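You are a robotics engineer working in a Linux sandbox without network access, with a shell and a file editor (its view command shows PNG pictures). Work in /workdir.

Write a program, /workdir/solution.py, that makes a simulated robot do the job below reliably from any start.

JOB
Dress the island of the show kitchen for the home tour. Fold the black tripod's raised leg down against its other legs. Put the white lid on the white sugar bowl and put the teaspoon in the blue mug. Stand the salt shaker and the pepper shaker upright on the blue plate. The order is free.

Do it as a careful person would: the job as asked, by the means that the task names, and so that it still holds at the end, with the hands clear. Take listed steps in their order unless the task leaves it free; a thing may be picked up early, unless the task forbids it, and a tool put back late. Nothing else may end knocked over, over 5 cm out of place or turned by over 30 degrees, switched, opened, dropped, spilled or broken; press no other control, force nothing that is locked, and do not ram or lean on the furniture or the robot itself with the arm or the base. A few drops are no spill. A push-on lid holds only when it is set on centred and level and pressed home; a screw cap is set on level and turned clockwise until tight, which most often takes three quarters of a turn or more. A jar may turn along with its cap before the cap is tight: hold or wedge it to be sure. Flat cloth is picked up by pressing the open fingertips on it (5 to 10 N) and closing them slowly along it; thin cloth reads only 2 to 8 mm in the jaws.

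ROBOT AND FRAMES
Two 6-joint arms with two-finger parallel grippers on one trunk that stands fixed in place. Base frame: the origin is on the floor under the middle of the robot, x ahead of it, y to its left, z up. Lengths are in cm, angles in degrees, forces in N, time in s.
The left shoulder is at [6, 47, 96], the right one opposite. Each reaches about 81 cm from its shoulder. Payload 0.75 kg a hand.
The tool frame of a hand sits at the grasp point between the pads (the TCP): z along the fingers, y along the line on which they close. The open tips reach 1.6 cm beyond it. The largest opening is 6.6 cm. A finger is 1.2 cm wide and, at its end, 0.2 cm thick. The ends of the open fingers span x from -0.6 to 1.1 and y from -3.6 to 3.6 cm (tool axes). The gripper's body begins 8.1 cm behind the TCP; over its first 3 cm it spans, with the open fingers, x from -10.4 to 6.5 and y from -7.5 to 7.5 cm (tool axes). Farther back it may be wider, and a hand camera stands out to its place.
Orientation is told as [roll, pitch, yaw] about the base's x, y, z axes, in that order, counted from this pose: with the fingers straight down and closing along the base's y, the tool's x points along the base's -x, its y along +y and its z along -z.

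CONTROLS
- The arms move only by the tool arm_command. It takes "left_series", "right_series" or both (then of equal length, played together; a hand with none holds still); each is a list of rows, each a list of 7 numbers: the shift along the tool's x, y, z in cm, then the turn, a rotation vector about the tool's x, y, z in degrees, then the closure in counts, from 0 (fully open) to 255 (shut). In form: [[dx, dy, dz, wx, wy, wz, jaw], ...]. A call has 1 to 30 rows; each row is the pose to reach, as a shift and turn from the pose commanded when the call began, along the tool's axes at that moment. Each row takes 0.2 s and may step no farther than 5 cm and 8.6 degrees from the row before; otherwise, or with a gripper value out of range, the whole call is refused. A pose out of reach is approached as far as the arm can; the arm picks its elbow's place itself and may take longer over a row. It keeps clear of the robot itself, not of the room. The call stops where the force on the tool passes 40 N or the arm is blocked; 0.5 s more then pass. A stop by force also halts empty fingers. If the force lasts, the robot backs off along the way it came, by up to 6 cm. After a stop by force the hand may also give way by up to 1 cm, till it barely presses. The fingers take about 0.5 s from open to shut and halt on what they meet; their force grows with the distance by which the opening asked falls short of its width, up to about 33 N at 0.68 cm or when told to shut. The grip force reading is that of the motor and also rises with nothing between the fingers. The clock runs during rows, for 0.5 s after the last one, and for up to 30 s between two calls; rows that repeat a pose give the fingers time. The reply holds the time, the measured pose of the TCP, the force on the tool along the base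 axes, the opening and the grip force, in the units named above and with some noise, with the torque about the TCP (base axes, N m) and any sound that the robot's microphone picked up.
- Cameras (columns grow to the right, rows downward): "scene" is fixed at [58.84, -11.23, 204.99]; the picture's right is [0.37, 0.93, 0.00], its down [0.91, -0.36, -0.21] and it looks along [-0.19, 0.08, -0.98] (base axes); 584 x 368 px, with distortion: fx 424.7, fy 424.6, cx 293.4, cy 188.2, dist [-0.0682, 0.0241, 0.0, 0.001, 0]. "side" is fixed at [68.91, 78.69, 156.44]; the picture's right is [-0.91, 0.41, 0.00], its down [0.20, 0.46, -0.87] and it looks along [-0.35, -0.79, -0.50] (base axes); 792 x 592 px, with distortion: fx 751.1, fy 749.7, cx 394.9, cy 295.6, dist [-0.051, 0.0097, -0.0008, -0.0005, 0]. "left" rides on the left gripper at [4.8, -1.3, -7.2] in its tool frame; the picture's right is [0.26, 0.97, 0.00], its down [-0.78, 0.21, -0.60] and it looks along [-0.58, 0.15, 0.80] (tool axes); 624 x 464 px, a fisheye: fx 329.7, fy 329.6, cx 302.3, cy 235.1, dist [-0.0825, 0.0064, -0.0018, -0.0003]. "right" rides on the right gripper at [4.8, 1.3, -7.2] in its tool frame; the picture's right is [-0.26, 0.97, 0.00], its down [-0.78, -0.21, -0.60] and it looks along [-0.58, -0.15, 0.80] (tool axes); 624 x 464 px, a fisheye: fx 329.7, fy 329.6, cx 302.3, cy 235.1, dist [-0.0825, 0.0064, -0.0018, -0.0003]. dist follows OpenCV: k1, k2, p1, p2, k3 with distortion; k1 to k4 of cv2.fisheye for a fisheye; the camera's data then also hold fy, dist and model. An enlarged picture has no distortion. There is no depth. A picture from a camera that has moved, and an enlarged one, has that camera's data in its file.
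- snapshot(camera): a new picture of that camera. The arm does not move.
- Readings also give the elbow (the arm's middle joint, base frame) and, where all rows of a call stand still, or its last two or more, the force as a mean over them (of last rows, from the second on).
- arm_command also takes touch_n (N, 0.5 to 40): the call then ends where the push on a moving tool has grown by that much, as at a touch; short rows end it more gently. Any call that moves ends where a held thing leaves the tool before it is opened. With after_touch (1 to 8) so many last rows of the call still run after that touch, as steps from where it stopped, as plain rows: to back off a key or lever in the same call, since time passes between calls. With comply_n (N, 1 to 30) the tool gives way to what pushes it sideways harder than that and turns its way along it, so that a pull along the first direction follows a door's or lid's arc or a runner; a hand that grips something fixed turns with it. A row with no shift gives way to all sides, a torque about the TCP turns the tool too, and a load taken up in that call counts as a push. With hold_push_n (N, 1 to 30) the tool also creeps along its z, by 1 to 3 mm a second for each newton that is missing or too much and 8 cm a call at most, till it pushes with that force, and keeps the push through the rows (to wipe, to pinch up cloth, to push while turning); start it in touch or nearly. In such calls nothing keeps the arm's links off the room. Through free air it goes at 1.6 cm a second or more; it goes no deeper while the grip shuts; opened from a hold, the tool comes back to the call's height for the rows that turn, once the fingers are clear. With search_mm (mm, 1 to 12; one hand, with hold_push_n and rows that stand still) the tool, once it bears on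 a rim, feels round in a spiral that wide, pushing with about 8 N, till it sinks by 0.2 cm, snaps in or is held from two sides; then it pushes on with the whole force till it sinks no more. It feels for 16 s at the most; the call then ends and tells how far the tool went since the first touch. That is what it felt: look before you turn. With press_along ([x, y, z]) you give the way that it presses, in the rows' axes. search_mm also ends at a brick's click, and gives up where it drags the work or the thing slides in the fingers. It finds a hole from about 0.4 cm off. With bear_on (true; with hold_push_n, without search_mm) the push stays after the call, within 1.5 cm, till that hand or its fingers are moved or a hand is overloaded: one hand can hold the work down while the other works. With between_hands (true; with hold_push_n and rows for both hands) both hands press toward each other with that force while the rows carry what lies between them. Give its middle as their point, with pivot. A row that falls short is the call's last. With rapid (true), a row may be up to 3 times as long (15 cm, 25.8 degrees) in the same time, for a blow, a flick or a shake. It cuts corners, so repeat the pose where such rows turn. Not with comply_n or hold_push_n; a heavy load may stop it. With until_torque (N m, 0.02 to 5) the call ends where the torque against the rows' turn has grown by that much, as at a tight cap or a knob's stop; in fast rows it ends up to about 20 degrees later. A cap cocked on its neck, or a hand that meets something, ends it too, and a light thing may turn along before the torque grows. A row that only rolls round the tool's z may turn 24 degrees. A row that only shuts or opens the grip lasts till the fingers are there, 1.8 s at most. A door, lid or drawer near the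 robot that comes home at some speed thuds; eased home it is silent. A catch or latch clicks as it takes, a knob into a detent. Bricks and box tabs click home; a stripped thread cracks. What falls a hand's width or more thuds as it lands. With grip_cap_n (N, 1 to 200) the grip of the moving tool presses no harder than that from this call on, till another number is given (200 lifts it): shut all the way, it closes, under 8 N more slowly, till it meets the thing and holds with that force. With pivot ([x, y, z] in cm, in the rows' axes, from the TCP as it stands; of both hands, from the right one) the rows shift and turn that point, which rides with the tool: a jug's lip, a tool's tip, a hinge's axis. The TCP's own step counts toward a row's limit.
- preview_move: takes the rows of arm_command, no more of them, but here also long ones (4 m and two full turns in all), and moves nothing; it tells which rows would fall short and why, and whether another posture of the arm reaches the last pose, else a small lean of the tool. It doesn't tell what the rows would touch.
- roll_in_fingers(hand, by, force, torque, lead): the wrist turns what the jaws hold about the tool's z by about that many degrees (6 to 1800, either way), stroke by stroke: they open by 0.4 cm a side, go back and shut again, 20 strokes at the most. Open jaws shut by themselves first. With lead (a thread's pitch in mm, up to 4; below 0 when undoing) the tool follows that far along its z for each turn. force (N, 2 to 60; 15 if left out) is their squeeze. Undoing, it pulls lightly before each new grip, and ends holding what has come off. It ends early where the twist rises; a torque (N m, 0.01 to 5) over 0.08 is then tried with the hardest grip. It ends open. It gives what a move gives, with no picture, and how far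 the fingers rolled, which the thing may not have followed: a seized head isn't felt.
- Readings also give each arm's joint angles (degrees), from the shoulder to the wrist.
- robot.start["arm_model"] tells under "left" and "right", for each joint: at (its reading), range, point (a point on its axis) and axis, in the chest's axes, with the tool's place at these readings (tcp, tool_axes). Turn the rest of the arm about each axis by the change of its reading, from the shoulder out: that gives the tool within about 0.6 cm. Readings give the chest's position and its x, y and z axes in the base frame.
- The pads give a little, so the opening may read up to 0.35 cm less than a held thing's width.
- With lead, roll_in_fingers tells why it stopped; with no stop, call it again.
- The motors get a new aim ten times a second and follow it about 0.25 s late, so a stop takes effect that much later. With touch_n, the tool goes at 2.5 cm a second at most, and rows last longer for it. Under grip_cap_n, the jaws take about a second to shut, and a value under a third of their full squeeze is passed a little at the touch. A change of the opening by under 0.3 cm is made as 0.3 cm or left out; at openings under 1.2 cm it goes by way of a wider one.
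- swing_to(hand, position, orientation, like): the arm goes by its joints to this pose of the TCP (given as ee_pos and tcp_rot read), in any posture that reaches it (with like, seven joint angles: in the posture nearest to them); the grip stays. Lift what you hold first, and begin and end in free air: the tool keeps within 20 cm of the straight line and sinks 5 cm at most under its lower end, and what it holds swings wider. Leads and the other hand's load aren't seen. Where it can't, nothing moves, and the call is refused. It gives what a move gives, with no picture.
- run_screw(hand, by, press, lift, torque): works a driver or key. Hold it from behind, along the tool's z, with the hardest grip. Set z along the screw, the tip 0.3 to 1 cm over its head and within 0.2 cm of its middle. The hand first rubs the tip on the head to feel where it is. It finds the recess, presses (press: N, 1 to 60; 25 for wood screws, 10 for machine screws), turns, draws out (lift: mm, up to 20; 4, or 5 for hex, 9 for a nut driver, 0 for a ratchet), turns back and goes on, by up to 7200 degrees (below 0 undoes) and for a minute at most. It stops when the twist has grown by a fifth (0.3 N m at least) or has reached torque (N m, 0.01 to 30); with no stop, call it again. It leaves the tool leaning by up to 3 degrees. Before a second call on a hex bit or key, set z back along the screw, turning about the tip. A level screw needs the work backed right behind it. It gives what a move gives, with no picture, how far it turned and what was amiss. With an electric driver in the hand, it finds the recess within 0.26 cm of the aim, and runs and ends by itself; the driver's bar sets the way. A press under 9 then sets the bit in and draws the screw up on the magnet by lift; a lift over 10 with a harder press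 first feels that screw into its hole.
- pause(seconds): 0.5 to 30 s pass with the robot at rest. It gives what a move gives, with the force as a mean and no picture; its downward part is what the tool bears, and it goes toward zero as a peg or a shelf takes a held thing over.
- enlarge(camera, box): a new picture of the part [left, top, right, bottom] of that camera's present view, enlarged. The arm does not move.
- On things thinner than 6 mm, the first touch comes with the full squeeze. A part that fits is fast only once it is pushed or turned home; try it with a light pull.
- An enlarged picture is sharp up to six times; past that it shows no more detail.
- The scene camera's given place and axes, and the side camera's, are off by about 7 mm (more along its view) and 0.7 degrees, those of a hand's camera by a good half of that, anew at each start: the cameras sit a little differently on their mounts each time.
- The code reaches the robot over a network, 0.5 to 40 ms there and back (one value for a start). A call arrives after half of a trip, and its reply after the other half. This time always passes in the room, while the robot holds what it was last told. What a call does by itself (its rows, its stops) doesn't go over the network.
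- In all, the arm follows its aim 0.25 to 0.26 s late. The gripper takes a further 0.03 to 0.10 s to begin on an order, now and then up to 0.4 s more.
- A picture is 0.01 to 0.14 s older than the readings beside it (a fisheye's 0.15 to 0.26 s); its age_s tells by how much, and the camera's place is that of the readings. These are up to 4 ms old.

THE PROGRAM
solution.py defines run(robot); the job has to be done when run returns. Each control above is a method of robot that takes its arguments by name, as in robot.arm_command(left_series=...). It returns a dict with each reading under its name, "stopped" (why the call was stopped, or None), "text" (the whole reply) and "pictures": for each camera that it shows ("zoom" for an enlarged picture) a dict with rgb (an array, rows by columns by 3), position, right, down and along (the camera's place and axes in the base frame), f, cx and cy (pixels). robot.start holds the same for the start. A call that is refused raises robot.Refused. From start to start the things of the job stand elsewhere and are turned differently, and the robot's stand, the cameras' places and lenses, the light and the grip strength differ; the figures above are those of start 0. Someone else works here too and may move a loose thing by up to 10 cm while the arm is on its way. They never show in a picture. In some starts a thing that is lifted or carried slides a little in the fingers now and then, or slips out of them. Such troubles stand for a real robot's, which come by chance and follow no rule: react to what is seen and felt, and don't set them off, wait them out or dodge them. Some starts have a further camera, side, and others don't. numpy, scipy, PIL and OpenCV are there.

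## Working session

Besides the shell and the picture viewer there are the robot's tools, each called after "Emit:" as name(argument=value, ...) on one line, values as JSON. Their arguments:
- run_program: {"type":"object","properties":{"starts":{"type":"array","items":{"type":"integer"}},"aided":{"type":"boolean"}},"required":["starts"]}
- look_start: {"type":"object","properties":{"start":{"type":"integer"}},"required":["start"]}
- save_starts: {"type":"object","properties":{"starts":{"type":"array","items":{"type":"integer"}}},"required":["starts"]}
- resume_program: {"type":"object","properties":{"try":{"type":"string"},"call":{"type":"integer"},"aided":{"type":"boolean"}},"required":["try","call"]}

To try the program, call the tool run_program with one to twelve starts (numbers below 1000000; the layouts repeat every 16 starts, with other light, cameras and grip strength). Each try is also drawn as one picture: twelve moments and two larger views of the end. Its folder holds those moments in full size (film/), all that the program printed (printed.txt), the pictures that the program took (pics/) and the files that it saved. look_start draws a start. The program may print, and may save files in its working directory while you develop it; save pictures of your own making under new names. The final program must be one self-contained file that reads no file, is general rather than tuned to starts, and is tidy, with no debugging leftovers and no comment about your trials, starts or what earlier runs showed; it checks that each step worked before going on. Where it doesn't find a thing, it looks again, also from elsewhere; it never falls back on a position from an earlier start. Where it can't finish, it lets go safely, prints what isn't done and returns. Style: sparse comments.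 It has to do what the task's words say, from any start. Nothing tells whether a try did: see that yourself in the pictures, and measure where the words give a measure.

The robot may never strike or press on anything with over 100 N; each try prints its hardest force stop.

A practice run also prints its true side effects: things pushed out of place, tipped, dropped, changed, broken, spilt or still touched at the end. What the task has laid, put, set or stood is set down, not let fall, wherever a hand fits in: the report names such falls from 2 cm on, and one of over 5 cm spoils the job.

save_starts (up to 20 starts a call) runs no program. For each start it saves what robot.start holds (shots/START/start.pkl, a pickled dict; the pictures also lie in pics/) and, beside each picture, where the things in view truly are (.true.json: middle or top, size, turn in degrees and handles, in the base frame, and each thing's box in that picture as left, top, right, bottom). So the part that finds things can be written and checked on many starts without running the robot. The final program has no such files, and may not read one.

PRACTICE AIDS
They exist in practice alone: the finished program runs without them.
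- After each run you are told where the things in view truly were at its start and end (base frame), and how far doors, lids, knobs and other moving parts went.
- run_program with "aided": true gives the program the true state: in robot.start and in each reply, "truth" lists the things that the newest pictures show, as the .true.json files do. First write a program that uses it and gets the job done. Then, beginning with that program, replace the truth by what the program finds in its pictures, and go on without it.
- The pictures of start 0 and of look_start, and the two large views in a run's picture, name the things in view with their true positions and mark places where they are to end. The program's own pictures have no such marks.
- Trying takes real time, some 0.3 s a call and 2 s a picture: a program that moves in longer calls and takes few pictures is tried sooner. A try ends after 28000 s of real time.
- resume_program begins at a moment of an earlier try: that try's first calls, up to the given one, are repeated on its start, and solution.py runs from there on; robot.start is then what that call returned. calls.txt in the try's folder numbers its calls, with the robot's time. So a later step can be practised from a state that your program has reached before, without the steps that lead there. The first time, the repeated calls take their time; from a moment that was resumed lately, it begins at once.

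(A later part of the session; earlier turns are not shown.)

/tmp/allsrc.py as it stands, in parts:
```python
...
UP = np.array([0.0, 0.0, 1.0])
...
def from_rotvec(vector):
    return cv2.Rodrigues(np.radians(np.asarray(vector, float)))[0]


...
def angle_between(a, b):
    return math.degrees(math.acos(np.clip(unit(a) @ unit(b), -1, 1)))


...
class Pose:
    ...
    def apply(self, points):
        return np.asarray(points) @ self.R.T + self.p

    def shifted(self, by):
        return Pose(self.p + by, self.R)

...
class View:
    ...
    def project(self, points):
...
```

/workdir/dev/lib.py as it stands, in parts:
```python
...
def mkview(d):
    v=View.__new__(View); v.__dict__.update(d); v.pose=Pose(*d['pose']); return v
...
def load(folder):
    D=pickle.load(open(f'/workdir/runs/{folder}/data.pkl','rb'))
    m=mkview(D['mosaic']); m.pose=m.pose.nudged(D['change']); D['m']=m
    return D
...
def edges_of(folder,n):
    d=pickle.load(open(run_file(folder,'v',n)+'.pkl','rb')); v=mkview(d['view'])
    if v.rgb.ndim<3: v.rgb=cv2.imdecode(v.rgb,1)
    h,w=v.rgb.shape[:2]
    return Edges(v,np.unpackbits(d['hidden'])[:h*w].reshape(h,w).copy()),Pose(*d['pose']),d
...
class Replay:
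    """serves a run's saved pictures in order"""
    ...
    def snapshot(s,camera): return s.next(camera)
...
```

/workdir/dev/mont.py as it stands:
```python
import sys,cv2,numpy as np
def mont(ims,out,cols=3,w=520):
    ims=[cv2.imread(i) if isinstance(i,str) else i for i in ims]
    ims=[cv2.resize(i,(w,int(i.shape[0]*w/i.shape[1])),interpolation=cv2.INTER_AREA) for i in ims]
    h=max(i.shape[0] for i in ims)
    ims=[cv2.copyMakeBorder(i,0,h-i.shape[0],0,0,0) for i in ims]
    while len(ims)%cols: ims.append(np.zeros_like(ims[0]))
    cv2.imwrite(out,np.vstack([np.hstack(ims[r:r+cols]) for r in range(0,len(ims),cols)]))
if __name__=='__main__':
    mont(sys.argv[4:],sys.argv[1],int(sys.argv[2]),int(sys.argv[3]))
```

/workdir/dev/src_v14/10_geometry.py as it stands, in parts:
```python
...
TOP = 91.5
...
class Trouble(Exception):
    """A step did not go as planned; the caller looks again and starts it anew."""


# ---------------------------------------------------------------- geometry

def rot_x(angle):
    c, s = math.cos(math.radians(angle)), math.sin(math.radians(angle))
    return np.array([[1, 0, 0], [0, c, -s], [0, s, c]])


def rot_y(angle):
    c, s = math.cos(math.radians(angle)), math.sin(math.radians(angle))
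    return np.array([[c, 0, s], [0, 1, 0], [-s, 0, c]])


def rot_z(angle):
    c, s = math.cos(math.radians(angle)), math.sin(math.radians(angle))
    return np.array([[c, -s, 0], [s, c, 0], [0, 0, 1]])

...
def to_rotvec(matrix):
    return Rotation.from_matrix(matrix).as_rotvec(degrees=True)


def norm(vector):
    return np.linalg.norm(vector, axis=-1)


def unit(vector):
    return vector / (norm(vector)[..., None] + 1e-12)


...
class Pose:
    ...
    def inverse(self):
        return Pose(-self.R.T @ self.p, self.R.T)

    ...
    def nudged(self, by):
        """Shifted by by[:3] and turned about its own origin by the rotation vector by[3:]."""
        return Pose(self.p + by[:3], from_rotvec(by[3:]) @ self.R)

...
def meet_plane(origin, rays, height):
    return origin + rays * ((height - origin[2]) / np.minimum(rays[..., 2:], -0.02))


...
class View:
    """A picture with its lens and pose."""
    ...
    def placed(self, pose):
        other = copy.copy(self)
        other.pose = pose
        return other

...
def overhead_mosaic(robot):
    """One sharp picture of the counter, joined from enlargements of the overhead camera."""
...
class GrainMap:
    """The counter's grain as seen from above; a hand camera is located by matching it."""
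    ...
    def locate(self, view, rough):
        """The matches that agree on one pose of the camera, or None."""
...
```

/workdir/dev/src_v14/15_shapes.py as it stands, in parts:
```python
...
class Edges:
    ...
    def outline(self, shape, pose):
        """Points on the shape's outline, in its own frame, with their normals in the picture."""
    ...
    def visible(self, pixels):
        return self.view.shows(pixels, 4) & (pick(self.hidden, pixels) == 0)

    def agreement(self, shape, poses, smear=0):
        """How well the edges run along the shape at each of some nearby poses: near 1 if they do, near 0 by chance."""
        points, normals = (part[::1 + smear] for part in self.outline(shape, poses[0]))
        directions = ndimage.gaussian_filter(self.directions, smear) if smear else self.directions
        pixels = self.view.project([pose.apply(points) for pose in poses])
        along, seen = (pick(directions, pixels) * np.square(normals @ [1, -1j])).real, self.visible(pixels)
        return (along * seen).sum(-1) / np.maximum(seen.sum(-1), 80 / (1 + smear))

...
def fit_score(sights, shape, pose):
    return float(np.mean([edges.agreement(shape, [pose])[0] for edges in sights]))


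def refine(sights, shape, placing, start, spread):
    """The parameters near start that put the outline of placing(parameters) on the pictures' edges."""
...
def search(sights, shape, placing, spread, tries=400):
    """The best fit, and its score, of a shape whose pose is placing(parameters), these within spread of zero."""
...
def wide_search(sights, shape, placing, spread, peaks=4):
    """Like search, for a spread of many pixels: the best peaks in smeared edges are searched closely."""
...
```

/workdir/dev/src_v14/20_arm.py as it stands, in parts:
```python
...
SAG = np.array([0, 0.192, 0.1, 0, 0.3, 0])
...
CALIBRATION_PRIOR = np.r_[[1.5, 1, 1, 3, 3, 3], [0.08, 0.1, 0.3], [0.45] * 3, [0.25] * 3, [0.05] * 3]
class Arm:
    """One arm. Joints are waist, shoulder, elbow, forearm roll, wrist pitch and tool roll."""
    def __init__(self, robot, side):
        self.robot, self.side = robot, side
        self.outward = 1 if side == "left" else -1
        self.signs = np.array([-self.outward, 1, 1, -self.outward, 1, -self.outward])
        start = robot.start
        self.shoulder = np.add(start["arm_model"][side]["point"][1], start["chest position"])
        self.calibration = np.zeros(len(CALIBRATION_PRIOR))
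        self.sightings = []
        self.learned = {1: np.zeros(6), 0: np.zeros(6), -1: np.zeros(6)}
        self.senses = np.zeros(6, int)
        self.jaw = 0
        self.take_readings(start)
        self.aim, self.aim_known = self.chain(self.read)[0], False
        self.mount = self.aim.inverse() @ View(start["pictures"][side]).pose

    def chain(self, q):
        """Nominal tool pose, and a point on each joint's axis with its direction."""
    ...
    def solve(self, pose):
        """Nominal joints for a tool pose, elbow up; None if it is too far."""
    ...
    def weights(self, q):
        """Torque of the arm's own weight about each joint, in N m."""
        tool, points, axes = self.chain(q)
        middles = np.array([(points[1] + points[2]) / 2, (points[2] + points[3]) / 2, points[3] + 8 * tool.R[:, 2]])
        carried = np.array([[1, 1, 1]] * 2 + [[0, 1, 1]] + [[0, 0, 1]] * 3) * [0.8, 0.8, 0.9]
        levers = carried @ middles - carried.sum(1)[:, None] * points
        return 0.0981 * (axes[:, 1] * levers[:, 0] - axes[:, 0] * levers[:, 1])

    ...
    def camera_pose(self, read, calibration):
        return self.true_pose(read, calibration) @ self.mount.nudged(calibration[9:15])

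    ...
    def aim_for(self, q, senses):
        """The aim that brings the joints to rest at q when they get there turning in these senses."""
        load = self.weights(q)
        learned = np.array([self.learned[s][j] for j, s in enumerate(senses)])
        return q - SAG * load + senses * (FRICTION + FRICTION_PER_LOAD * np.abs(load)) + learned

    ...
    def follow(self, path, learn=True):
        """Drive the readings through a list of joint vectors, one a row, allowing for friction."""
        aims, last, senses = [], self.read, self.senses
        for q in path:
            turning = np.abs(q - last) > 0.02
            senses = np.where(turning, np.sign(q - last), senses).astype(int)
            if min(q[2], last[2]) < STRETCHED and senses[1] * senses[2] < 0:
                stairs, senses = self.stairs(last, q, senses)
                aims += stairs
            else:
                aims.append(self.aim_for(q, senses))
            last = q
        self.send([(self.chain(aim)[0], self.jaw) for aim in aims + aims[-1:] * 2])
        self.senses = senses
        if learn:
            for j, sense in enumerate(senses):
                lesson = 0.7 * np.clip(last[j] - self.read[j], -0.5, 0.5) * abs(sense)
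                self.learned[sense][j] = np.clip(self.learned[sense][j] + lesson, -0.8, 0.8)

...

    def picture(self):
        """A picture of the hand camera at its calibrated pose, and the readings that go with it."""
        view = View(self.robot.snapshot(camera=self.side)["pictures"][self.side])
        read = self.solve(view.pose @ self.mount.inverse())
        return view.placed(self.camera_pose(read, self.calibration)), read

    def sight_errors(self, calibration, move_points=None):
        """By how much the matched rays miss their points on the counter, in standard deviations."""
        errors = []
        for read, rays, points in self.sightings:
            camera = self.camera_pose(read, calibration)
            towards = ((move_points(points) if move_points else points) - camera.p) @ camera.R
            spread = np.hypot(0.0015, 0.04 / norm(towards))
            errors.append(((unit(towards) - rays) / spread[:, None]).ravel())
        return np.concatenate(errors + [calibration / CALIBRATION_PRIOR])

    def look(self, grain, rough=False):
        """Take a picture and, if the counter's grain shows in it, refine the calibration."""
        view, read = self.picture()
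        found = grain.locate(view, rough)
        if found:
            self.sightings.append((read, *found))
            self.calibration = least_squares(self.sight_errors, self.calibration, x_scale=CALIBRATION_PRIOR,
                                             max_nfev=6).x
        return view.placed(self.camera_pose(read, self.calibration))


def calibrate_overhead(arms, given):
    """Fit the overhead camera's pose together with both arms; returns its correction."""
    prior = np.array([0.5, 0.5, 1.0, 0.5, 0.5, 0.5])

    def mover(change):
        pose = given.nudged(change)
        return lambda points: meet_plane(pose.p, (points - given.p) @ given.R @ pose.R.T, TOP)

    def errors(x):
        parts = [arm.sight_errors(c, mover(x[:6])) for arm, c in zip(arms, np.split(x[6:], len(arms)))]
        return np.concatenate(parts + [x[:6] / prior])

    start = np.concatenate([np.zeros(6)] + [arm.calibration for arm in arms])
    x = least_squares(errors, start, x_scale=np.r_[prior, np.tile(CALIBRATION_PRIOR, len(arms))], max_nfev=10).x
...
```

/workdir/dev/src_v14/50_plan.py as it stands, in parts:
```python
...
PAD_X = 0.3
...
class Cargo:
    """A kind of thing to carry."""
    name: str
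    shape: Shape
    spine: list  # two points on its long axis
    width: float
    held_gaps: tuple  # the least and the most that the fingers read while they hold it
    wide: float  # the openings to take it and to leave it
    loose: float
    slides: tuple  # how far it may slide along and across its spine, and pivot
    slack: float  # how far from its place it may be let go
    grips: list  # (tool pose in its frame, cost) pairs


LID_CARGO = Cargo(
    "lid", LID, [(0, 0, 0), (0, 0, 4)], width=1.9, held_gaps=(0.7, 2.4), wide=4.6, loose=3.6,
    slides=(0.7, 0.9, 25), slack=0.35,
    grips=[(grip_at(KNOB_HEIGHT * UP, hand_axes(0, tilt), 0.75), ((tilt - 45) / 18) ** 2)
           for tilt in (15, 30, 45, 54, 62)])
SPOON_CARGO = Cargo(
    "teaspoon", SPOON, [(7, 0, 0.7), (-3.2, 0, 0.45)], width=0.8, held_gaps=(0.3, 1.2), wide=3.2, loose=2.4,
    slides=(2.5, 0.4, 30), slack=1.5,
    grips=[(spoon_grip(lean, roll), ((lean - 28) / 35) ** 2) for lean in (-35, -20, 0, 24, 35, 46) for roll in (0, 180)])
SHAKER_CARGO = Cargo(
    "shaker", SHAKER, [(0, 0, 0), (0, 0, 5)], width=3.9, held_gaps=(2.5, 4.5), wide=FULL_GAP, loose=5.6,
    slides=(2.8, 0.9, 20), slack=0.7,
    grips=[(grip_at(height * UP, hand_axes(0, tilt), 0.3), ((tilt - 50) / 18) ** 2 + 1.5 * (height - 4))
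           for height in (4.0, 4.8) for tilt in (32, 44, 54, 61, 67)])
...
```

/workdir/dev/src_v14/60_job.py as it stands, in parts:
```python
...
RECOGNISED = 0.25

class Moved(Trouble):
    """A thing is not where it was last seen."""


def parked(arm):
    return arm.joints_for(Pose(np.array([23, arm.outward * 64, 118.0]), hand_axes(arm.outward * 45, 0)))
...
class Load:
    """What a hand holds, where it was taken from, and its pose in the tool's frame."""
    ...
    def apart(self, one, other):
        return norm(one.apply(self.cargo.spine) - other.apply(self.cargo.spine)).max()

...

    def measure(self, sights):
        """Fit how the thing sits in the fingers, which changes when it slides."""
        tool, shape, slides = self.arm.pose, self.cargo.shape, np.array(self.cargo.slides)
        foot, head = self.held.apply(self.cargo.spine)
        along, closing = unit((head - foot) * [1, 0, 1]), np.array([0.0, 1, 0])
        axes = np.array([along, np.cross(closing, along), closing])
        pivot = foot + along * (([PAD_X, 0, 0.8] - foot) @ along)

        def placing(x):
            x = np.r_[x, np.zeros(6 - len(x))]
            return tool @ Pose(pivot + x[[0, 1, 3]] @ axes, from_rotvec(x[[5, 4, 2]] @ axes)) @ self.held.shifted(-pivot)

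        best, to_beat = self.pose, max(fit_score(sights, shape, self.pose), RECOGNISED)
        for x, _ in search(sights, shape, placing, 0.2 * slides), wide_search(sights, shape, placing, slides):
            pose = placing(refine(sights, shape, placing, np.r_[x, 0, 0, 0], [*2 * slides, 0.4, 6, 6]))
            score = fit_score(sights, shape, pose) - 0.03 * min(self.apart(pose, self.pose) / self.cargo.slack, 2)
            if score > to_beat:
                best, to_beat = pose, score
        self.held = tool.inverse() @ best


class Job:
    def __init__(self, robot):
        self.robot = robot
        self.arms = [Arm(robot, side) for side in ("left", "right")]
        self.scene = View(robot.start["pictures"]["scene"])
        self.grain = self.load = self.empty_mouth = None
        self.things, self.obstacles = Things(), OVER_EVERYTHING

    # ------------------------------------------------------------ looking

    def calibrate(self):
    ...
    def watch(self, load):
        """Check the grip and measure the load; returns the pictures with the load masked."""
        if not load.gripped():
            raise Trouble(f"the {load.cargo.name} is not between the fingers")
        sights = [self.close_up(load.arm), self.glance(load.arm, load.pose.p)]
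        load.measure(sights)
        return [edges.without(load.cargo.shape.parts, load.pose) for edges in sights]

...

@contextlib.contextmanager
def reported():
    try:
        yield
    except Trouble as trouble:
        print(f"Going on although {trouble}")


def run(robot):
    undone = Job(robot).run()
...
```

View /tmp/m.png

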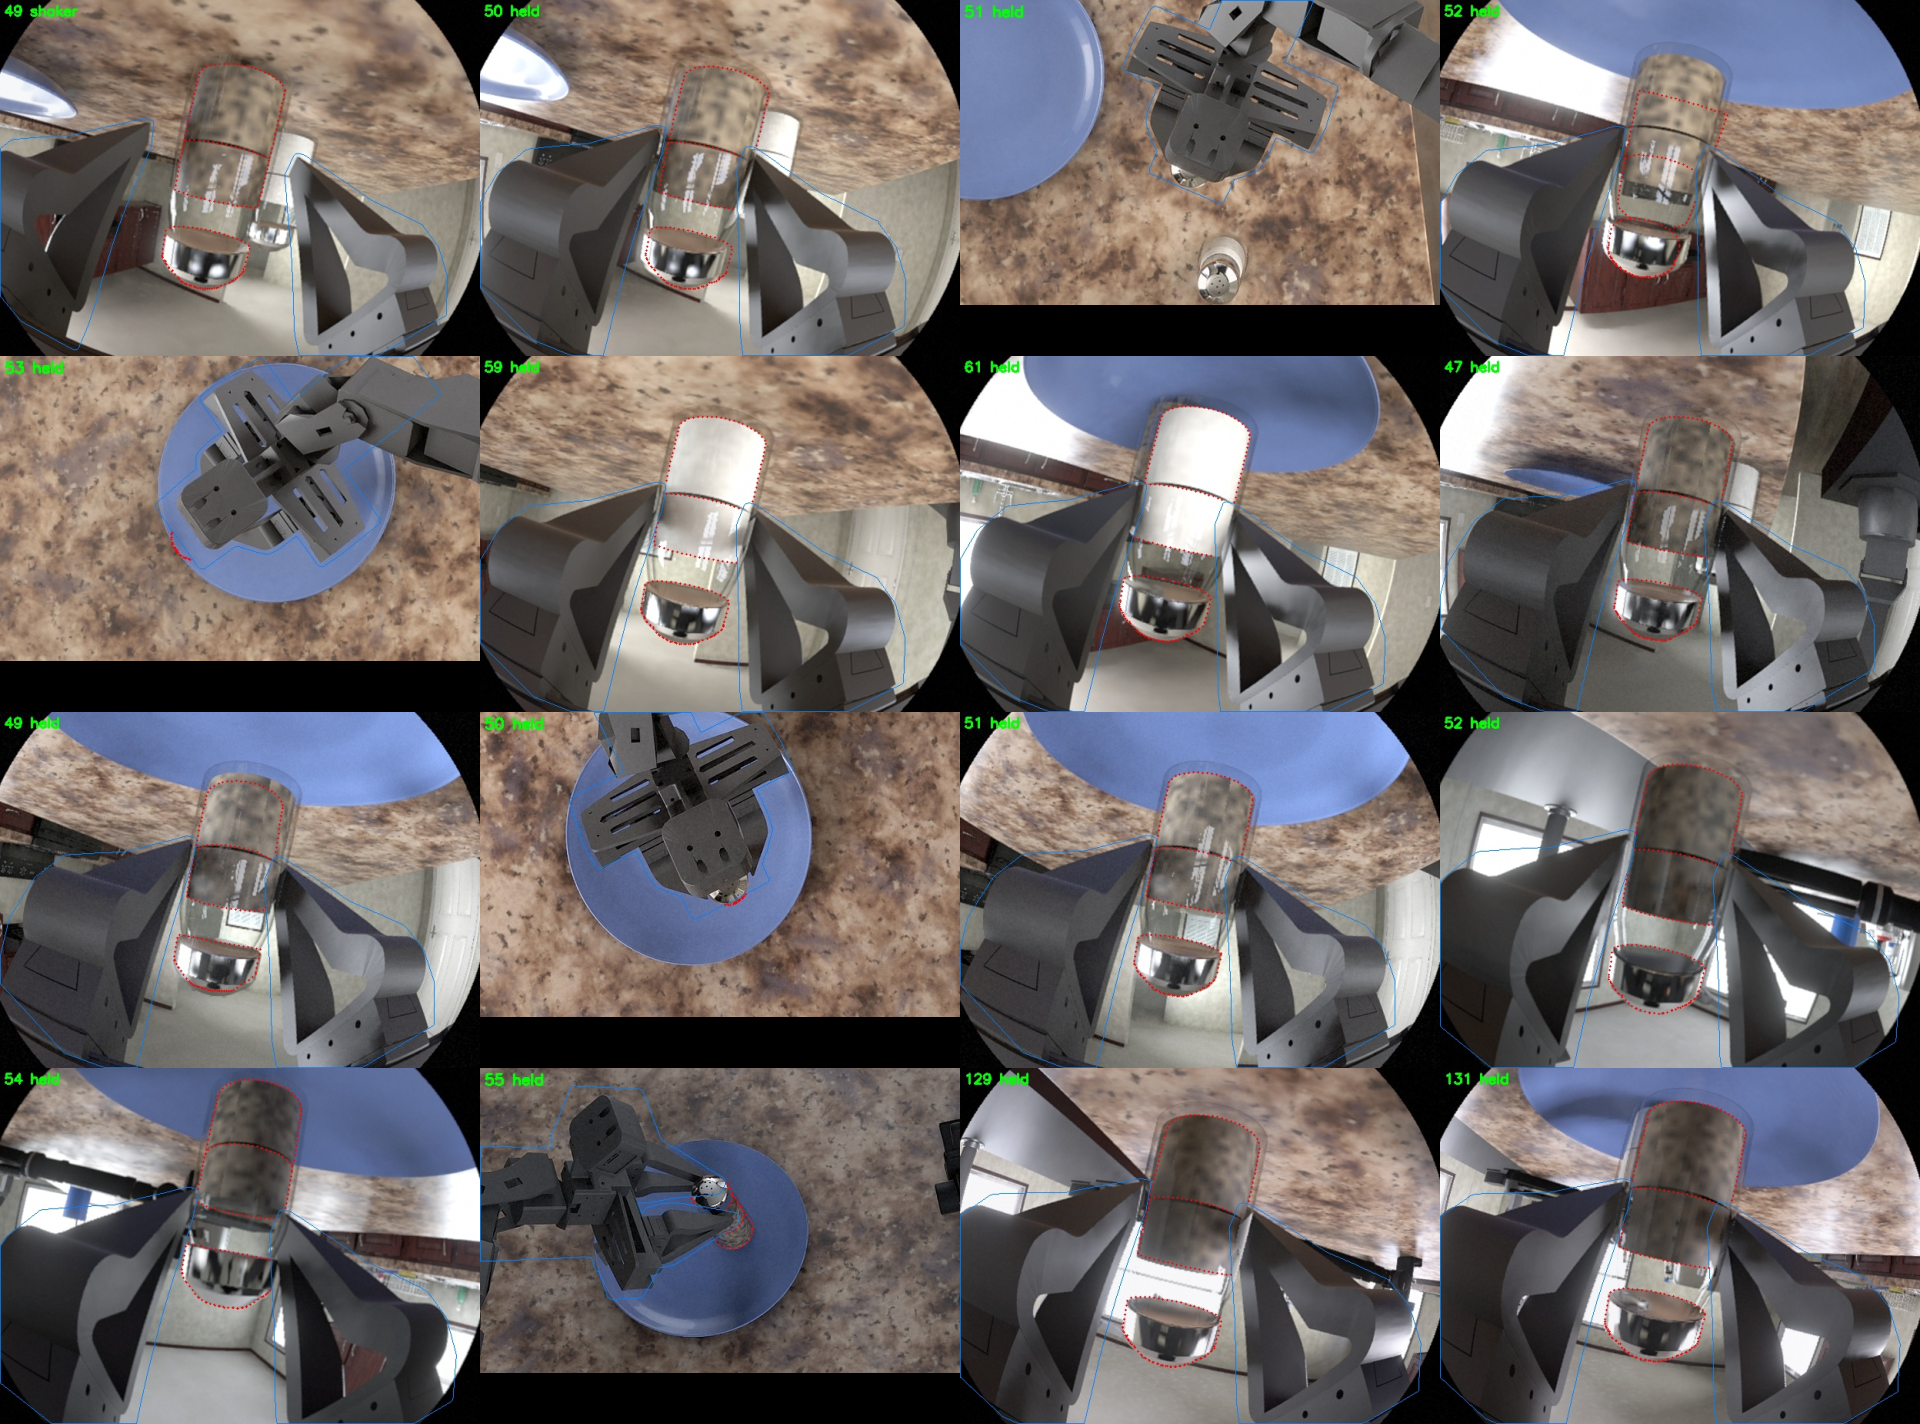

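```bash
cd /workdir/dev/src; python - <<'E'
import re
def sub(f,a,b,n=1):
    s=open(f).read(); assert s.count(a)==n,(f,a,s.count(a)); open(f,'w').write(s.replace(a,b))
sub('10_geometry.py','''    """A step did not go as planned; the caller looks again and starts it anew."""
''','''    """A step did not go as planned; the caller looks again and starts it anew."""


class Moved(Trouble):
    """A thing is not where it was last seen."""


class Dropped(Trouble):
    """A thing has slipped out of the fingers."""


@contextlib.contextmanager
def reported():
    try:
        yield
    except Trouble as trouble:
        print(f"Going on although {trouble}")
''')
sub('60_job.py','''class Moved(Trouble):
    """A thing is not where it was last seen."""


''','')
sub('60_job.py','''@contextlib.contextmanager
def reported():
    try:
        yield
    except Trouble as trouble:
        print(f"Going on although {trouble}")


''','')
sub('20_arm.py','''            self.aim, self.aim_known = self.chain(self.read)[0], False
            self.senses = np.zeros(6, int)
            raise Trouble(f"the {self.side} arm stopped: {reply['stopped']}")
''','''            self.senses = np.zeros(6, int)
            self.aim, self.aim_known = self.chain(self.read - 0.6 * SAG * self.weights(self.read))[0], False
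            kind = Dropped if "left the tool" in reply["stopped"] else Trouble
            raise kind(f"the {self.side} arm stopped: {reply['stopped']}")
''')
sub('20_arm.py','''        if learn:
            for j''','''        if learn and not self.aim_known:
            self.aim = self.chain(self.aim_for(self.read, senses))[0]
        elif learn:
            for j''')
s=open('20_arm.py').read()
s=s[:s.index('    def picture(self):')]+'''    def picture(self):
        """A picture of the hand camera, and the readings that go with it."""
        view = View(self.robot.snapshot(camera=self.side)["pictures"][self.side])
        return view, self.solve(view.pose @ self.mount.inverse())

    def sight_errors(self, calibration, move_points=None):
        """By how much the matched rays miss their points on the counter, in standard deviations."""
        errors = []
        for read, rays, points in self.sightings:
            camera = self.camera_pose(read, calibration)
            towards = ((move_points(points) if move_points else points) - camera.p) @ camera.R
            spread = np.hypot(0.0015, 0.04 / norm(towards))
            miss = (unit(towards) - rays) / spread[:, None]
            errors.append((miss / (1 + np.square(miss).mean() / 4) ** 0.25).ravel())
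        return np.concatenate(errors + [calibration / CALIBRATION_PRIOR])

    def refit(self):
        self.calibration = least_squares(self.sight_errors, self.calibration, x_scale=CALIBRATION_PRIOR, max_nfev=8).x

    def sight(self, grain, view, read, rough=False):
        """Keep what a picture shows of the counter's grain, if anything."""
        found = grain.locate(view.placed(self.camera_pose(read, self.calibration)), rough)
        if found:
            self.sightings.append((read, *found))
        return found is not None

    def look(self, grain):
        """A new picture at the camera's true pose; it also refines the calibration."""
        view, read = self.picture()
        if self.sight(grain, view, read):
            self.refit()
        return view.placed(self.camera_pose(read, self.calibration))


def calibrate_overhead(arms, given, mapped):
    """Fit the overhead camera's pose, near the given one, together with both arms.

    The arms' sightings refer to a map that was made with the camera at mapped.
    """
    prior = np.array([0.5, 0.5, 1.0, 0.5, 0.5, 0.5])

    def mover(change):
        pose = given.nudged(change)
        return lambda points: meet_plane(pose.p, (points - mapped.p) @ mapped.R @ pose.R.T, TOP)

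    def errors(x):
        parts = [arm.sight_errors(c, mover(x[:6])) for arm, c in zip(arms, np.split(x[6:], len(arms)))]
        return np.concatenate(parts + [x[:6] / prior])

    start = np.concatenate([mapped.p - given.p, to_rotvec(mapped.R @ given.R.T)] + [arm.calibration for arm in arms])
    x = least_squares(errors, start, x_scale=np.r_[prior, np.tile(CALIBRATION_PRIOR, len(arms))], max_nfev=15).x
    for arm, calibration in zip(arms, np.split(x[6:], len(arms))):
        arm.calibration = calibration
        arm.sightings = [(read, rays, mover(x[:6])(points)) for read, rays, points in arm.sightings]
    return given.nudged(x[:6])


def calibrate(arms, mosaic, pictures):
    """Match each arm's pictures roughly, then all anew from the joint fit; returns the overhead camera's pose."""
    pose = mosaic.pose
    for rough in (True, False):
        grain = GrainMap(mosaic.placed(pose))
        for arm in arms:
            arm.sightings = []
            for view, read in pictures[arm.side]:
                if arm.sight(grain, view, read, rough) and rough:
                    arm.refit()
        pose = calibrate_overhead(arms, mosaic.pose, pose)
    return pose
'''
open('20_arm.py','w').write(s)
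E
cd ..; cat > t_cal5.py <<'E'
from lib import *
import os,time
def cached(folder):
    f=f'/tmp/mosaic_{folder}.pkl'; r=Replay(folder)
    if not os.path.exists(f): pickle.dump(overhead_mosaic(r),open(f,'wb'))
    return r,pickle.load(open(f,'rb'))
def per(a):
    e=a.sight_errors(a.calibration); o=[];k=0
    for _,r,_ in a.sightings: o.append(e[k:k+3*len(r)].std()); k+=3*len(r)
    return np.array(o)
def calibrated(folder,fresh=False):
    f=f'/tmp/cal5_{folder}.pkl'
    r,m=cached(folder); arms=[Arm(r,s) for s in ('left','right')]
    P={a.side:[a.picture() for k in range(8)] for a in arms}
    if fresh or not os.path.exists(f):
        cur=calibrate(arms,m,P)
        pickle.dump((cur,[(a.calibration,a.sightings) for a in arms]),open(f,'wb'))
    cur,c=pickle.load(open(f,'rb'))
    for a,(k,s) in zip(arms,c): a.calibration,a.sightings=k,s
    return r,m.placed(cur),arms
if __name__=='__main__':
    for folder in sorted(glob.glob('/workdir/runs/01[34]_*'))[int(sys.argv[1])::2]:
        folder=folder.split('/')[-1]; r,m,arms=calibrated(folder,True); print(folder,*[per(a) for a in arms],flush=True)
E
python -c "import lib"; (python t_cal5.py 0 > /tmp/a.txt 2>&1 & sleep 2; python t_cal5.py 1 > /tmp/b.txt 2>&1; wait); cat /tmp/a.txt /tmp/b.txt
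```

```text
013_start16 [0.33 0.23 0.25 0.32 0.28 0.27 0.29 0.39] [0.41 0.34 0.24 0.38 0.37 0.3  0.3  0.31]
014_start17 [0.2  0.18 0.23 0.3  0.21 0.22 0.24 0.25] [0.41 0.22 0.31 0.34 0.31 0.32 0.37 0.3 ]
014_start19 [0.39 0.31 0.49 0.54 0.3  0.3  0.44 0.55] [0.34 0.33 0.37 0.35 0.26 0.35 0.35 0.25]
014_start21 [0.2  0.22 0.28 0.27 0.15 0.26 0.23 0.28] [0.47 0.25 0.23 0.3  0.37 0.23 0.31 0.23]
014_start23 [0.35 0.29 0.24 0.39 0.26 0.28 0.31 0.39] [0.55 0.33 0.39 0.47 0.52 0.45 0.35 0.31]
014_start26 [0.4  0.37 0.35 0.42 0.3  0.26 0.48 0.55] [0.34 0.28 0.27 0.33 0.32 0.32 0.35 0.24]
014_start28 [0.38 0.32 0.31 0.24 0.32 0.23 0.32 0.27] [0.26 0.39 0.39 0.24 0.25 0.4  0.26 0.29]
013_start24 [0.57 0.3  0.43 0.45 0.28 0.35 0.51 0.55] [0.37 0.27 0.39 0.43 0.31 0.36 0.34 0.23]
014_start18 [0.35 0.24 0.36 0.49 0.22 0.26 0.39 0.44] [0.46 0.25 0.32 0.42 0.33 0.34 0.28 0.24]
014_start20 [0.74 0.46 0.44 0.61 0.49 0.52 0.63 0.88] [0.32 0.25 0.29 0.35 0.35 0.3  0.27 0.33]
014_start22 [0.24 0.2  0.17 0.4  0.26 0.19 0.27 0.23] [0.34 0.26 0.23 0.24 0.33 0.3  0.31 0.25]
014_start25 [0.28 0.3  0.26 0.38 0.38 0.22 0.27 0.31] [0.26 0.34 0.27 0.32 0.2  0.3  0.26 0.22]
014_start27 [0.27 0.28 0.27 0.31 0.28 0.25 0.38 0.21] [0.51 0.32 0.5  0.46 0.38 0.39 0.43 0.55]
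014_start29 [0.31 0.3  0.24 0.22 0.28 0.24 0.28 0.21] [0.38 0.3  0.25 0.4  0.36 0.39 0.38 0.44]
```

```bash
cd /workdir/dev; cat > t_tmp.py <<'E'
from t_cal5 import *
def trial(a,extra,n,pr):
    def res(x):
        E=[]
        for read,rays,points in a.sightings:
            cam=a.camera_pose(read+extra(a,read,x[18:]),x[:18]); t=(points-cam.p)@cam.R
            E.append(((unit(t)-rays)/np.hypot(.0015,.04/norm(t))[:,None]).ravel())
        return np.concatenate(E+[x[:18]/CALIBRATION_PRIOR,x[18:]/pr])
    r=least_squares(res,np.r_[a.calibration,np.zeros(n)],x_scale=np.r_[CALIBRATION_PRIOR,np.full(n,pr)],max_nfev=6)
    return round(r.fun.std(),2),r.x[18:]
e3=np.eye(6)
for folder,k in (('014_start20',0),('014_start23',1),('014_start27',1),('013_start24',0),('014_start19',0)):
    r,m,arms=calibrated(folder); a=arms[k]
    print(folder,round(a.sight_errors(a.calibration).std(),2),'bend3',*trial(a,lambda a,q,x:e3[3]*x[0]*a.weights(q)[3],1,.5),'sign3',*trial(a,lambda a,q,x:e3[3]*x[0]*np.tanh(a.weights(q)[3]/.03),1,.5),'scale',*trial(a,lambda a,q,x:x*q/100,6,1.))
E
python t_tmp.py
```

```text
014_start20 0.67 bend3 0.68 [-0.06] sign3 0.68 [0.05] scale 0.65 [ 0.1  -2.08 -0.38  0.11 -0.52  0.05]
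014_start23 0.44 bend3 0.43 [0.26] sign3 0.45 [0.03] scale 0.41 [ 0.02 -0.78 -0.07 -0.24  0.18 -0.01]
014_start27 0.46 bend3 0.45 [-0.19] sign3 0.46 [-0.05] scale 0.44 [ 0.13 -0.54 -0.19  0.23 -0.24  0.05]
013_start24 0.47 bend3 0.45 [-0.27] sign3 0.47 [-0.07] scale 0.43 [ 0.13 -1.3  -0.2   0.3  -0.22  0.02]
014_start19 0.46 bend3 0.47 [-0.12] sign3 0.47 [-0.01] scale 0.46 [-0.08 -0.9  -0.03  0.14 -0.04  0.04]
```

```bash
cd /workdir/dev/src; cat > ../ed.py <<'E'
def sub(f,a,b,n=1):
    f='/workdir/dev/src/'+f; s=open(f).read(); assert s.count(a)==n,(f,a,s.count(a)); open(f,'w').write(s.replace(a,b))
def between(f,a,b,new):
    """replace from the start of a up to (not including) b"""
    f='/workdir/dev/src/'+f; s=open(f).read(); assert s.count(a)==1,(f,a,s.count(a)); i=s.index(a); j=s.index(b,i+len(a)) if b else len(s)
    open(f,'w').write(s[:i]+new+s[j:])
E
cd ..; python - <<'E'
from ed import *
between('60_job.py','    def measure(self, sights):','\n\nclass Job','''    def measure(self, close, overhead):
        """Fit how the thing sits in the fingers; it counts as having slid only if a small shift does not do."""
        tool, shape, slides = self.arm.pose, self.cargo.shape, np.array(self.cargo.slides)
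        sights = [close, overhead] if overhead.shown(shape, self.pose) > 80 else [close]
        shift, settled = search(sights, shape, self.pose.shifted, [0.25] * 3, tries=600)
        if settled > RECOGNISED:
            self.held = tool.inverse() @ self.pose.shifted(shift)

        foot, head = self.held.apply(self.cargo.spine)
        along, closing = unit((head - foot) * [1, 0, 1]), np.array([0.0, 1, 0])
        axes = np.array([along, np.cross(closing, along), closing])
        pivot = foot + along * (([PAD_X, 0, 0.8] - foot) @ along)

        def placing(x):
            x = np.r_[x, np.zeros(6 - len(x))]
            change = Pose(pivot + x[[0, 1, 3]] @ axes, from_rotvec(x[[5, 4, 2]] @ axes))
            return tool @ change @ self.held.shifted(-pivot)

        sights = [close] if shape.round else sights
        best, to_beat = self.pose, max(fit_score(sights, shape, self.pose), RECOGNISED) + self.cargo.doubt
        for x, _ in search(sights, shape, placing, 0.2 * slides), wide_search(sights, shape, placing, slides):
            pose = placing(refine(sights, shape, placing, np.r_[x, 0, 0, 0], [*2 * slides, 0.4, 6, 6]))
            if fit_score(sights, shape, pose) > to_beat:
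                best, to_beat = pose, fit_score(sights, shape, pose)
        self.held = tool.inverse() @ best
''')
sub('60_job.py','load.measure(sights)','load.measure(*sights)')
sub('15_shapes.py','''    def agreement(self''','''    def shown(self, shape, pose):
        """How many points of the outline are in sight."""
        return self.visible(self.view.project(pose.apply(self.outline(shape, pose)[0]))).sum()

    def agreement(self''')
sub('50_plan.py','''    slack: float  #''','''    doubt: float  # by how much a fit must improve to show that it has
    slack: float  #''')
sub('50_plan.py','slack=0.35','doubt=0.1, slack=0.35')
sub('50_plan.py','slack=1.5','doubt=0.2, slack=1.5')
sub('50_plan.py','slack=0.7','doubt=0.1, slack=0.7')
E
cat > t_meas.py <<'E'
from lib import *
import time
class A: pass
C={'LID':LID_CARGO,'SPOON':SPOON_CARGO,'SHAKER':SHAKER_CARGO}
only=sys.argv[2:] 
for folder in sorted(glob.glob('/workdir/runs/01[34]_*'))[int(sys.argv[1])::2]:
    name=folder.split('/')[-1]; r=Replay(name); cal=pickle.load(open(folder+'/cal.pkl','rb'))
    arms=[Arm(r,s) for s in ('left','right')]
    recs=[(int(f[-7:-4]),pickle.load(open(f,'rb'))) for f in sorted(glob.glob(folder+'/v*.pkl'))]
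    side=[l.split()[3 if l.split()[1].isdigit() else 2] for l in []]
    def tool_of(d):
        v=mkview(d['view']); k=int(abs(v.centre[0]-r.start['pictures']['right']['cx'])<abs(v.centre[0]-r.start['pictures']['left']['cx']))
        cands=[v.pose@a.mount.nudged(c[9:15]).inverse() for a,c in zip(arms,cal)]
        return cands
    line=[];load=None
    for i,(n,d) in enumerate(recs):
        if not d['view']['fisheye'] or d['shape'] not in C or (only and d['shape'] not in only): continue
        if d['tag']!='held':
            last=d; load=None; continue
        if load is None:
            P=Pose(*last['pose']); spine=P.apply(C[last['shape']].spine[0] if last['shape']!='SPOON' else [-3.2,0,.4])+UP*(3.1 if last['shape']=='LID' else 4*(last['shape']=='SHAKER'))
            k=int(np.argmin([abs(t.inverse().apply(spine)[1]) for t in tool_of(last)]))
            load=Load(A(),C[d['shape']],None,tool_of(last)[k].inverse()@P); line.append('\n  '+d['shape'])
        load.arm.pose=tool_of(d)[k]; e1,_,_=edges_of(name,n); e2,_,_=edges_of(name,n+1); b=load.pose
        load.measure(e1,e2); w=load.pose; sh=load.cargo.shape
        ax=lambda P:P.R@np.diff(load.cargo.spine,axis=0)[0]
        line.append('#%d %.2f/%.2f d%.2f'%(n,fit_score([e1],sh,w),fit_score([e2],sh,w),load.apart(b,w))+(' T%.0f'%angle_between(ax(b),ax(w)) if angle_between(ax(b),ax(w))>.5 else '')+';')
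    print(name,*line,flush=True)
E
python -c "import lib"; (timeout 570 python t_meas.py 0 SPOON > /tmp/a.txt 2>&1 & sleep 2; timeout 570 python t_meas.py 1 SPOON > /tmp/b.txt 2>&1; wait); cat /tmp/a.txt /tmp/b.txt
```

```text
013_start16 
  SPOON #28 0.70/0.72 d0.12; #30 0.81/0.47 d0.29; #34 0.77/0.54 d0.04; #38 0.65/0.54 d0.05;
014_start17 
  SPOON #31 0.73/0.41 d0.18; #33 0.69/0.55 d0.18; #35 0.56/0.48 d0.10; #39 0.60/0.48 d0.07; #43 0.16/0.65 d0.14;
014_start19 
  SPOON #28 0.82/0.00 d0.24; #30 0.74/0.01 d0.26; #34 0.78/0.05 d0.19; #38 0.09/0.13 d0.00;
014_start21 
  SPOON #31 0.58/0.45 d0.12; #33 0.71/0.07 d0.06; #35 0.66/0.19 d0.05; #39 0.67/0.16 d0.04; #43 0.57/0.07 d0.17;
014_start23 
  SPOON #18 0.86/0.02 d0.31; #20 0.85/-0.07 d0.31; #22 0.91/0.04 d0.31; #26 0.89/0.02 d0.17; #30 0.10/0.11 d0.00;
014_start26 
  SPOON #28 0.82/0.40 d0.17; #30 0.82/0.55 d0.19; #32 0.83/0.42 d0.11; #34 0.88/0.50 d0.03; 
  SPOON #41 0.70/0.54 d0.15; #43 0.75/0.54 d0.31; #45 0.72/0.49 d0.15; #49 0.68/0.68 d0.07; #53 0.61/0.73 d0.16;
014_start28 
  SPOON #28 0.71/0.56 d0.35;
013_start24 
  SPOON #40 0.68/0.27 d0.23; #42 0.82/0.28 d0.06; #44 0.75/0.28 d0.04; #46 0.79/0.23 d0.01; #48 0.81/0.26 d0.15; 
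  SPOON #55 0.78/0.07 d0.10; #57 0.59/0.34 d0.21; #59 0.46/0.34 d0.09; #61 0.74/0.47 d0.18; #65 0.73/0.47 d0.23; #69 0.11/0.20 d0.00;
014_start18 
  SPOON #40 0.72/0.57 d0.42; #42 0.56/-0.01 d0.42; #44 0.67/-0.02 d0.32; #46 0.67/-0.00 d0.17; #48 0.66/0.04 d0.22; #52 0.70/0.00 d0.37; #56 0.79/-0.07 d0.08; #60 0.73/0.12 d0.20; #62 0.73/0.38 d0.25; #64 0.78/0.33 d0.02; #66 0.76/0.29 d0.12; #68 0.78/0.34 d0.31; #70 0.78/0.31 d0.11; 
  SPOON #77 0.65/0.68 d0.26; #79 0.80/0.50 d0.13; #81 0.58/0.24 d0.24; #83 0.60/0.53 d0.27; #87 0.73/0.12 d0.26; #91 0.76/0.05 d0.10;
014_start20 
  SPOON #28 0.73/0.03 d0.31; 
  SPOON #38 0.90/0.09 d0.25; #40 0.80/0.45 d0.37; #42 0.82/0.22 d0.21; #46 0.82/0.57 d0.17; #50 0.79/0.32 d0.32;
014_start22 
  SPOON #28 0.74/0.69 d0.23; #30 0.84/0.52 d0.02; #34 0.75/0.59 d0.08; #38 0.87/0.35 d0.07;
014_start25 
  SPOON #28 0.71/0.67 d0.29; #30 0.75/0.21 d0.14; #32 0.83/0.40 d0.21; #36 0.83/0.51 d0.03; #38 0.84/0.54 d0.06; #42 0.85/0.33 d0.07; #46 0.81/0.15 d0.28; #50 0.73/0.62 d0.38; #52 0.79/0.46 d0.07; #54 0.77/0.35 d0.06; #56 0.75/0.49 d0.21; #58 0.70/0.57 d0.23; #60 0.74/0.53 d0.17; #62 0.79/0.35 d0.34; #64 0.71/0.17 d0.30; #66 0.69/0.16 d0.29; 
  SPOON #83 0.75/0.64 d0.20; #85 0.38/0.51 d0.25; #87 0.46/0.35 d0.20; #91 0.39/0.43 d0.04; #93 0.57/0.10 d0.31; #97 0.55/0.13 d0.14; #101 0.62/0.03 d0.21;
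014_start27 
  SPOON #28 0.80/0.61 d0.22; #30 0.74/0.46 d0.31; #34 0.77/0.42 d0.06; #38 0.66/0.50 d0.24;
014_start29 
  SPOON #28 0.72/0.56 d0.11; #30 0.82/0.24 d0.30; #34 0.74/0.21 d0.07; #36 0.78/0.13 d0.11; #40 0.74/0.04 d0.00; #42 0.72/0.08 d0.14; #44 0.76/0.07 d0.07; #48 0.75/0.05 d0.08; #52 0.75/0.01 d0.09;
```

```bash
cd /workdir/runs; python ../dev/mont.py /tmp/m.png 4 400 014_start17/v0{39,43}.jpg 014_start19/v0{34,38}.jpg 014_start23/v0{26,30}.jpg 013_start24/v0{65,69}.jpg; cd ../dev;  (timeout 570 python t_meas.py 0 LID SHAKER > /tmp/a.txt 2>&1 & sleep 2; timeout 570 python t_meas.py 1 LID SHAKER > /tmp/b.txt 2>&1; wait); cat /tmp/a.txt /tmp/b.txt | sed 's/#[0-9]* //g' | tr -d '\n' | sed 's/01[34]_start/\n/g'
```

```text
16   LID 0.93/0.95 d0.25; 0.87/0.80 d0.02; 0.90/0.70 d0.03; 0.70/0.57 d0.09;   SHAKER 0.68/0.75 d0.15; 0.79/0.74 d0.00; 0.79/0.71 d0.00; 0.74/0.73 d0.02;   SHAKER 0.78/0.27 d0.04; 0.81/0.01 d0.04; 0.77/0.00 d0.03; 0.75/0.00 d0.05;   SHAKER 0.71/0.68 d0.22; 0.70/0.81 d0.08; 0.73/0.84 d0.04; 0.70/0.84 d0.02;
17   LID 0.83/0.95 d0.08; 0.86/0.95 d0.07; 0.88/0.96 d0.00; 0.84/0.88 d0.00;   SHAKER 0.65/0.62 d0.16; 0.66/0.63 d2.34 T1; 0.65/0.66 d0.03; 0.64/0.66 d0.04; 0.69/0.65 d0.03;   SHAKER 0.70/0.72 d0.26; 0.67/0.86 d0.06; 0.64/0.82 d0.02; 0.65/0.87 d0.04;
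19   LID 0.81/0.92 d0.23; 0.82/0.81 d0.04; 0.68/0.79 d0.03; 0.44/0.63 d0.02;   SHAKER 0.69/0.00 d0.10; 0.78/0.00 d0.53;   SHAKER 0.80/0.00 d0.10; 0.79/0.00 d0.38; 0.81/0.00 d0.00; 0.81/0.00 d0.00;
21   LID 0.93/0.97 d0.15; 0.78/0.81 d0.04; 0.81/0.68 d0.03; 0.52/0.58 d0.10;   SHAKER 0.69/0.59 d0.28; 0.70/0.69 d0.09; 0.71/0.66 d0.03; 0.71/0.68 d0.02;   SHAKER 0.78/0.63 d0.16; 0.77/0.70 d0.04; 0.75/0.73 d0.00; 0.75/0.66 d0.01;
23   LID 0.81/0.94 d0.19; 0.87/0.83 d0.04;   SHAKER 0.71/0.55 d0.10; 0.69/0.56 d0.05; 0.66/0.64 d0.05; 0.68/0.67 d0.05;   SHAKER 0.69/0.67 d0.10; 0.71/0.74 d0.12; 0.71/0.61 d0.05; 0.72/0.73 d0.09;
26   LID 0.85/0.97 d0.16; 0.76/0.82 d0.29; 0.75/0.68 d0.00; 0.62/0.62 d0.05;   SHAKER 0.70/0.61 d0.20; 0.79/0.79 d0.05; 0.77/0.82 d0.03; 0.78/0.83 d0.02;   SHAKER 0.67/0.50 d0.28; 0.70/0.60 d0.54 T1; 0.75/0.40 d0.06; 0.77/0.61 d0.03;
28   LID 0.66/0.64 d0.24 T1; 0.84/0.77 d0.26; 0.84/0.77 d0.04; 0.66/0.75 d0.49 T5;   SHAKER 0.74/0.00 d0.12; 0.59/0.58 d0.21; 0.61/0.71 d0.01; 0.63/0.63 d0.02;   SHAKER 0.76/0.34 d0.20; 0.79/0.69 d0.02; 0.78/0.65 d0.04; 0.76/0.66 d0.01;
24   LID 0.86/0.95 d0.16; 0.87/0.91 d0.03; 0.81/0.90 d0.03; 0.82/0.87 d0.07 T1; 0.89/0.92 d0.04; 0.83/0.94 d0.03; 0.56/0.65 d0.06;   SHAKER 0.65/0.42 d0.41; 0.72/0.67 d0.30; 0.74/0.64 d0.02; 0.78/0.52 d0.03;   SHAKER 0.82/0.59 d0.08; 0.82/0.77 d0.05; 0.82/0.71 d0.02; 0.83/0.70 d0.01;
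18   LID 0.79/0.97 d0.09; 0.85/0.91 d0.01; 0.83/0.90 d0.01; 0.83/0.88 d0.03; 0.81/0.89 d0.08; 0.84/0.88 d0.06; 0.60/0.78 d0.03;   SHAKER 0.69/0.00 d0.05; 0.68/0.00 d0.08; 0.71/0.00 d0.00; 0.70/0.00 d0.07;   SHAKER 0.85/0.00 d0.18; 0.83/0.00 d0.05; 0.80/0.00 d0.01; 0.85/0.00 d0.00;
20   LID 0.69/0.97 d0.14; 0.78/0.89 d0.05; 0.76/0.82 d0.08; 0.48/0.68 d0.04;   SHAKER 0.55/0.70 d0.22; 0.82/0.68 d0.42; 0.82/0.71 d0.00; 0.75/0.71 d0.05;   SHAKER 0.79/0.61 d0.06; 0.71/0.73 d0.12; 0.76/0.73 d0.08; 0.75/0.74 d0.02;
22   LID 0.94/0.96 d0.14; 0.70/0.84 d0.04; 0.69/0.80 d0.03; 0.46/0.58 d0.08;   SHAKER 0.65/0.56 d0.11; 0.76/0.12 d0.05; 0.70/0.00 d0.07; 0.75/0.20 d0.03; 0.78/0.21 d0.05; 0.80/0.24 d0.02;   SHAKER 0.77/0.69 d0.16; 0.78/0.53 d0.04; 0.78/0.53 d0.00; 0.76/0.48 d0.01;
25   LID 0.85/0.92 d0.19; 0.81/0.77 d0.05; 0.82/0.71 d0.01; 0.63/0.20 d0.86 T5;   SHAKER 0.66/0.70 d0.09; 0.73/0.79 d0.04; 0.71/0.77 d0.00; 0.76/0.69 d0.01;   SHAKER 0.68/0.57 d0.21; 0.74/0.66 d0.62 T2; 0.71/0.73 d0.00; 0.75/0.71 d0.00; 0.66/0.71 d0.02;
27   LID 0.90/0.96 d0.20; 0.76/0.82 d0.14; 0.86/0.83 d0.13; 0.46/0.56 d0.01;   SHAKER 0.75/0.84 d0.07; 0.78/0.78 d0.02; 0.75/0.77 d0.01; 0.75/0.74 d0.00;   SHAKER 0.66/0.15 d0.19; 0.76/0.00 d0.07; 0.73/0.00 d0.03; 0.77/0.00 d0.01;
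29   LID 0.94/0.93 d0.13; 0.88/0.72 d0.00; 0.90/0.69 d0.02; 0.62/0.60 d0.06;   SHAKER 0.74/0.64 d0.07; 0.79/0.59 d0.09; 0.80/0.61 d0.00; 0.82/0.61 d0.02;   SHAKER 0.68/0.88 d0.17; 0.64/0.75 d0.06; 0.62/0.75 d0.10; 0.63/0.81 d0.05;
```

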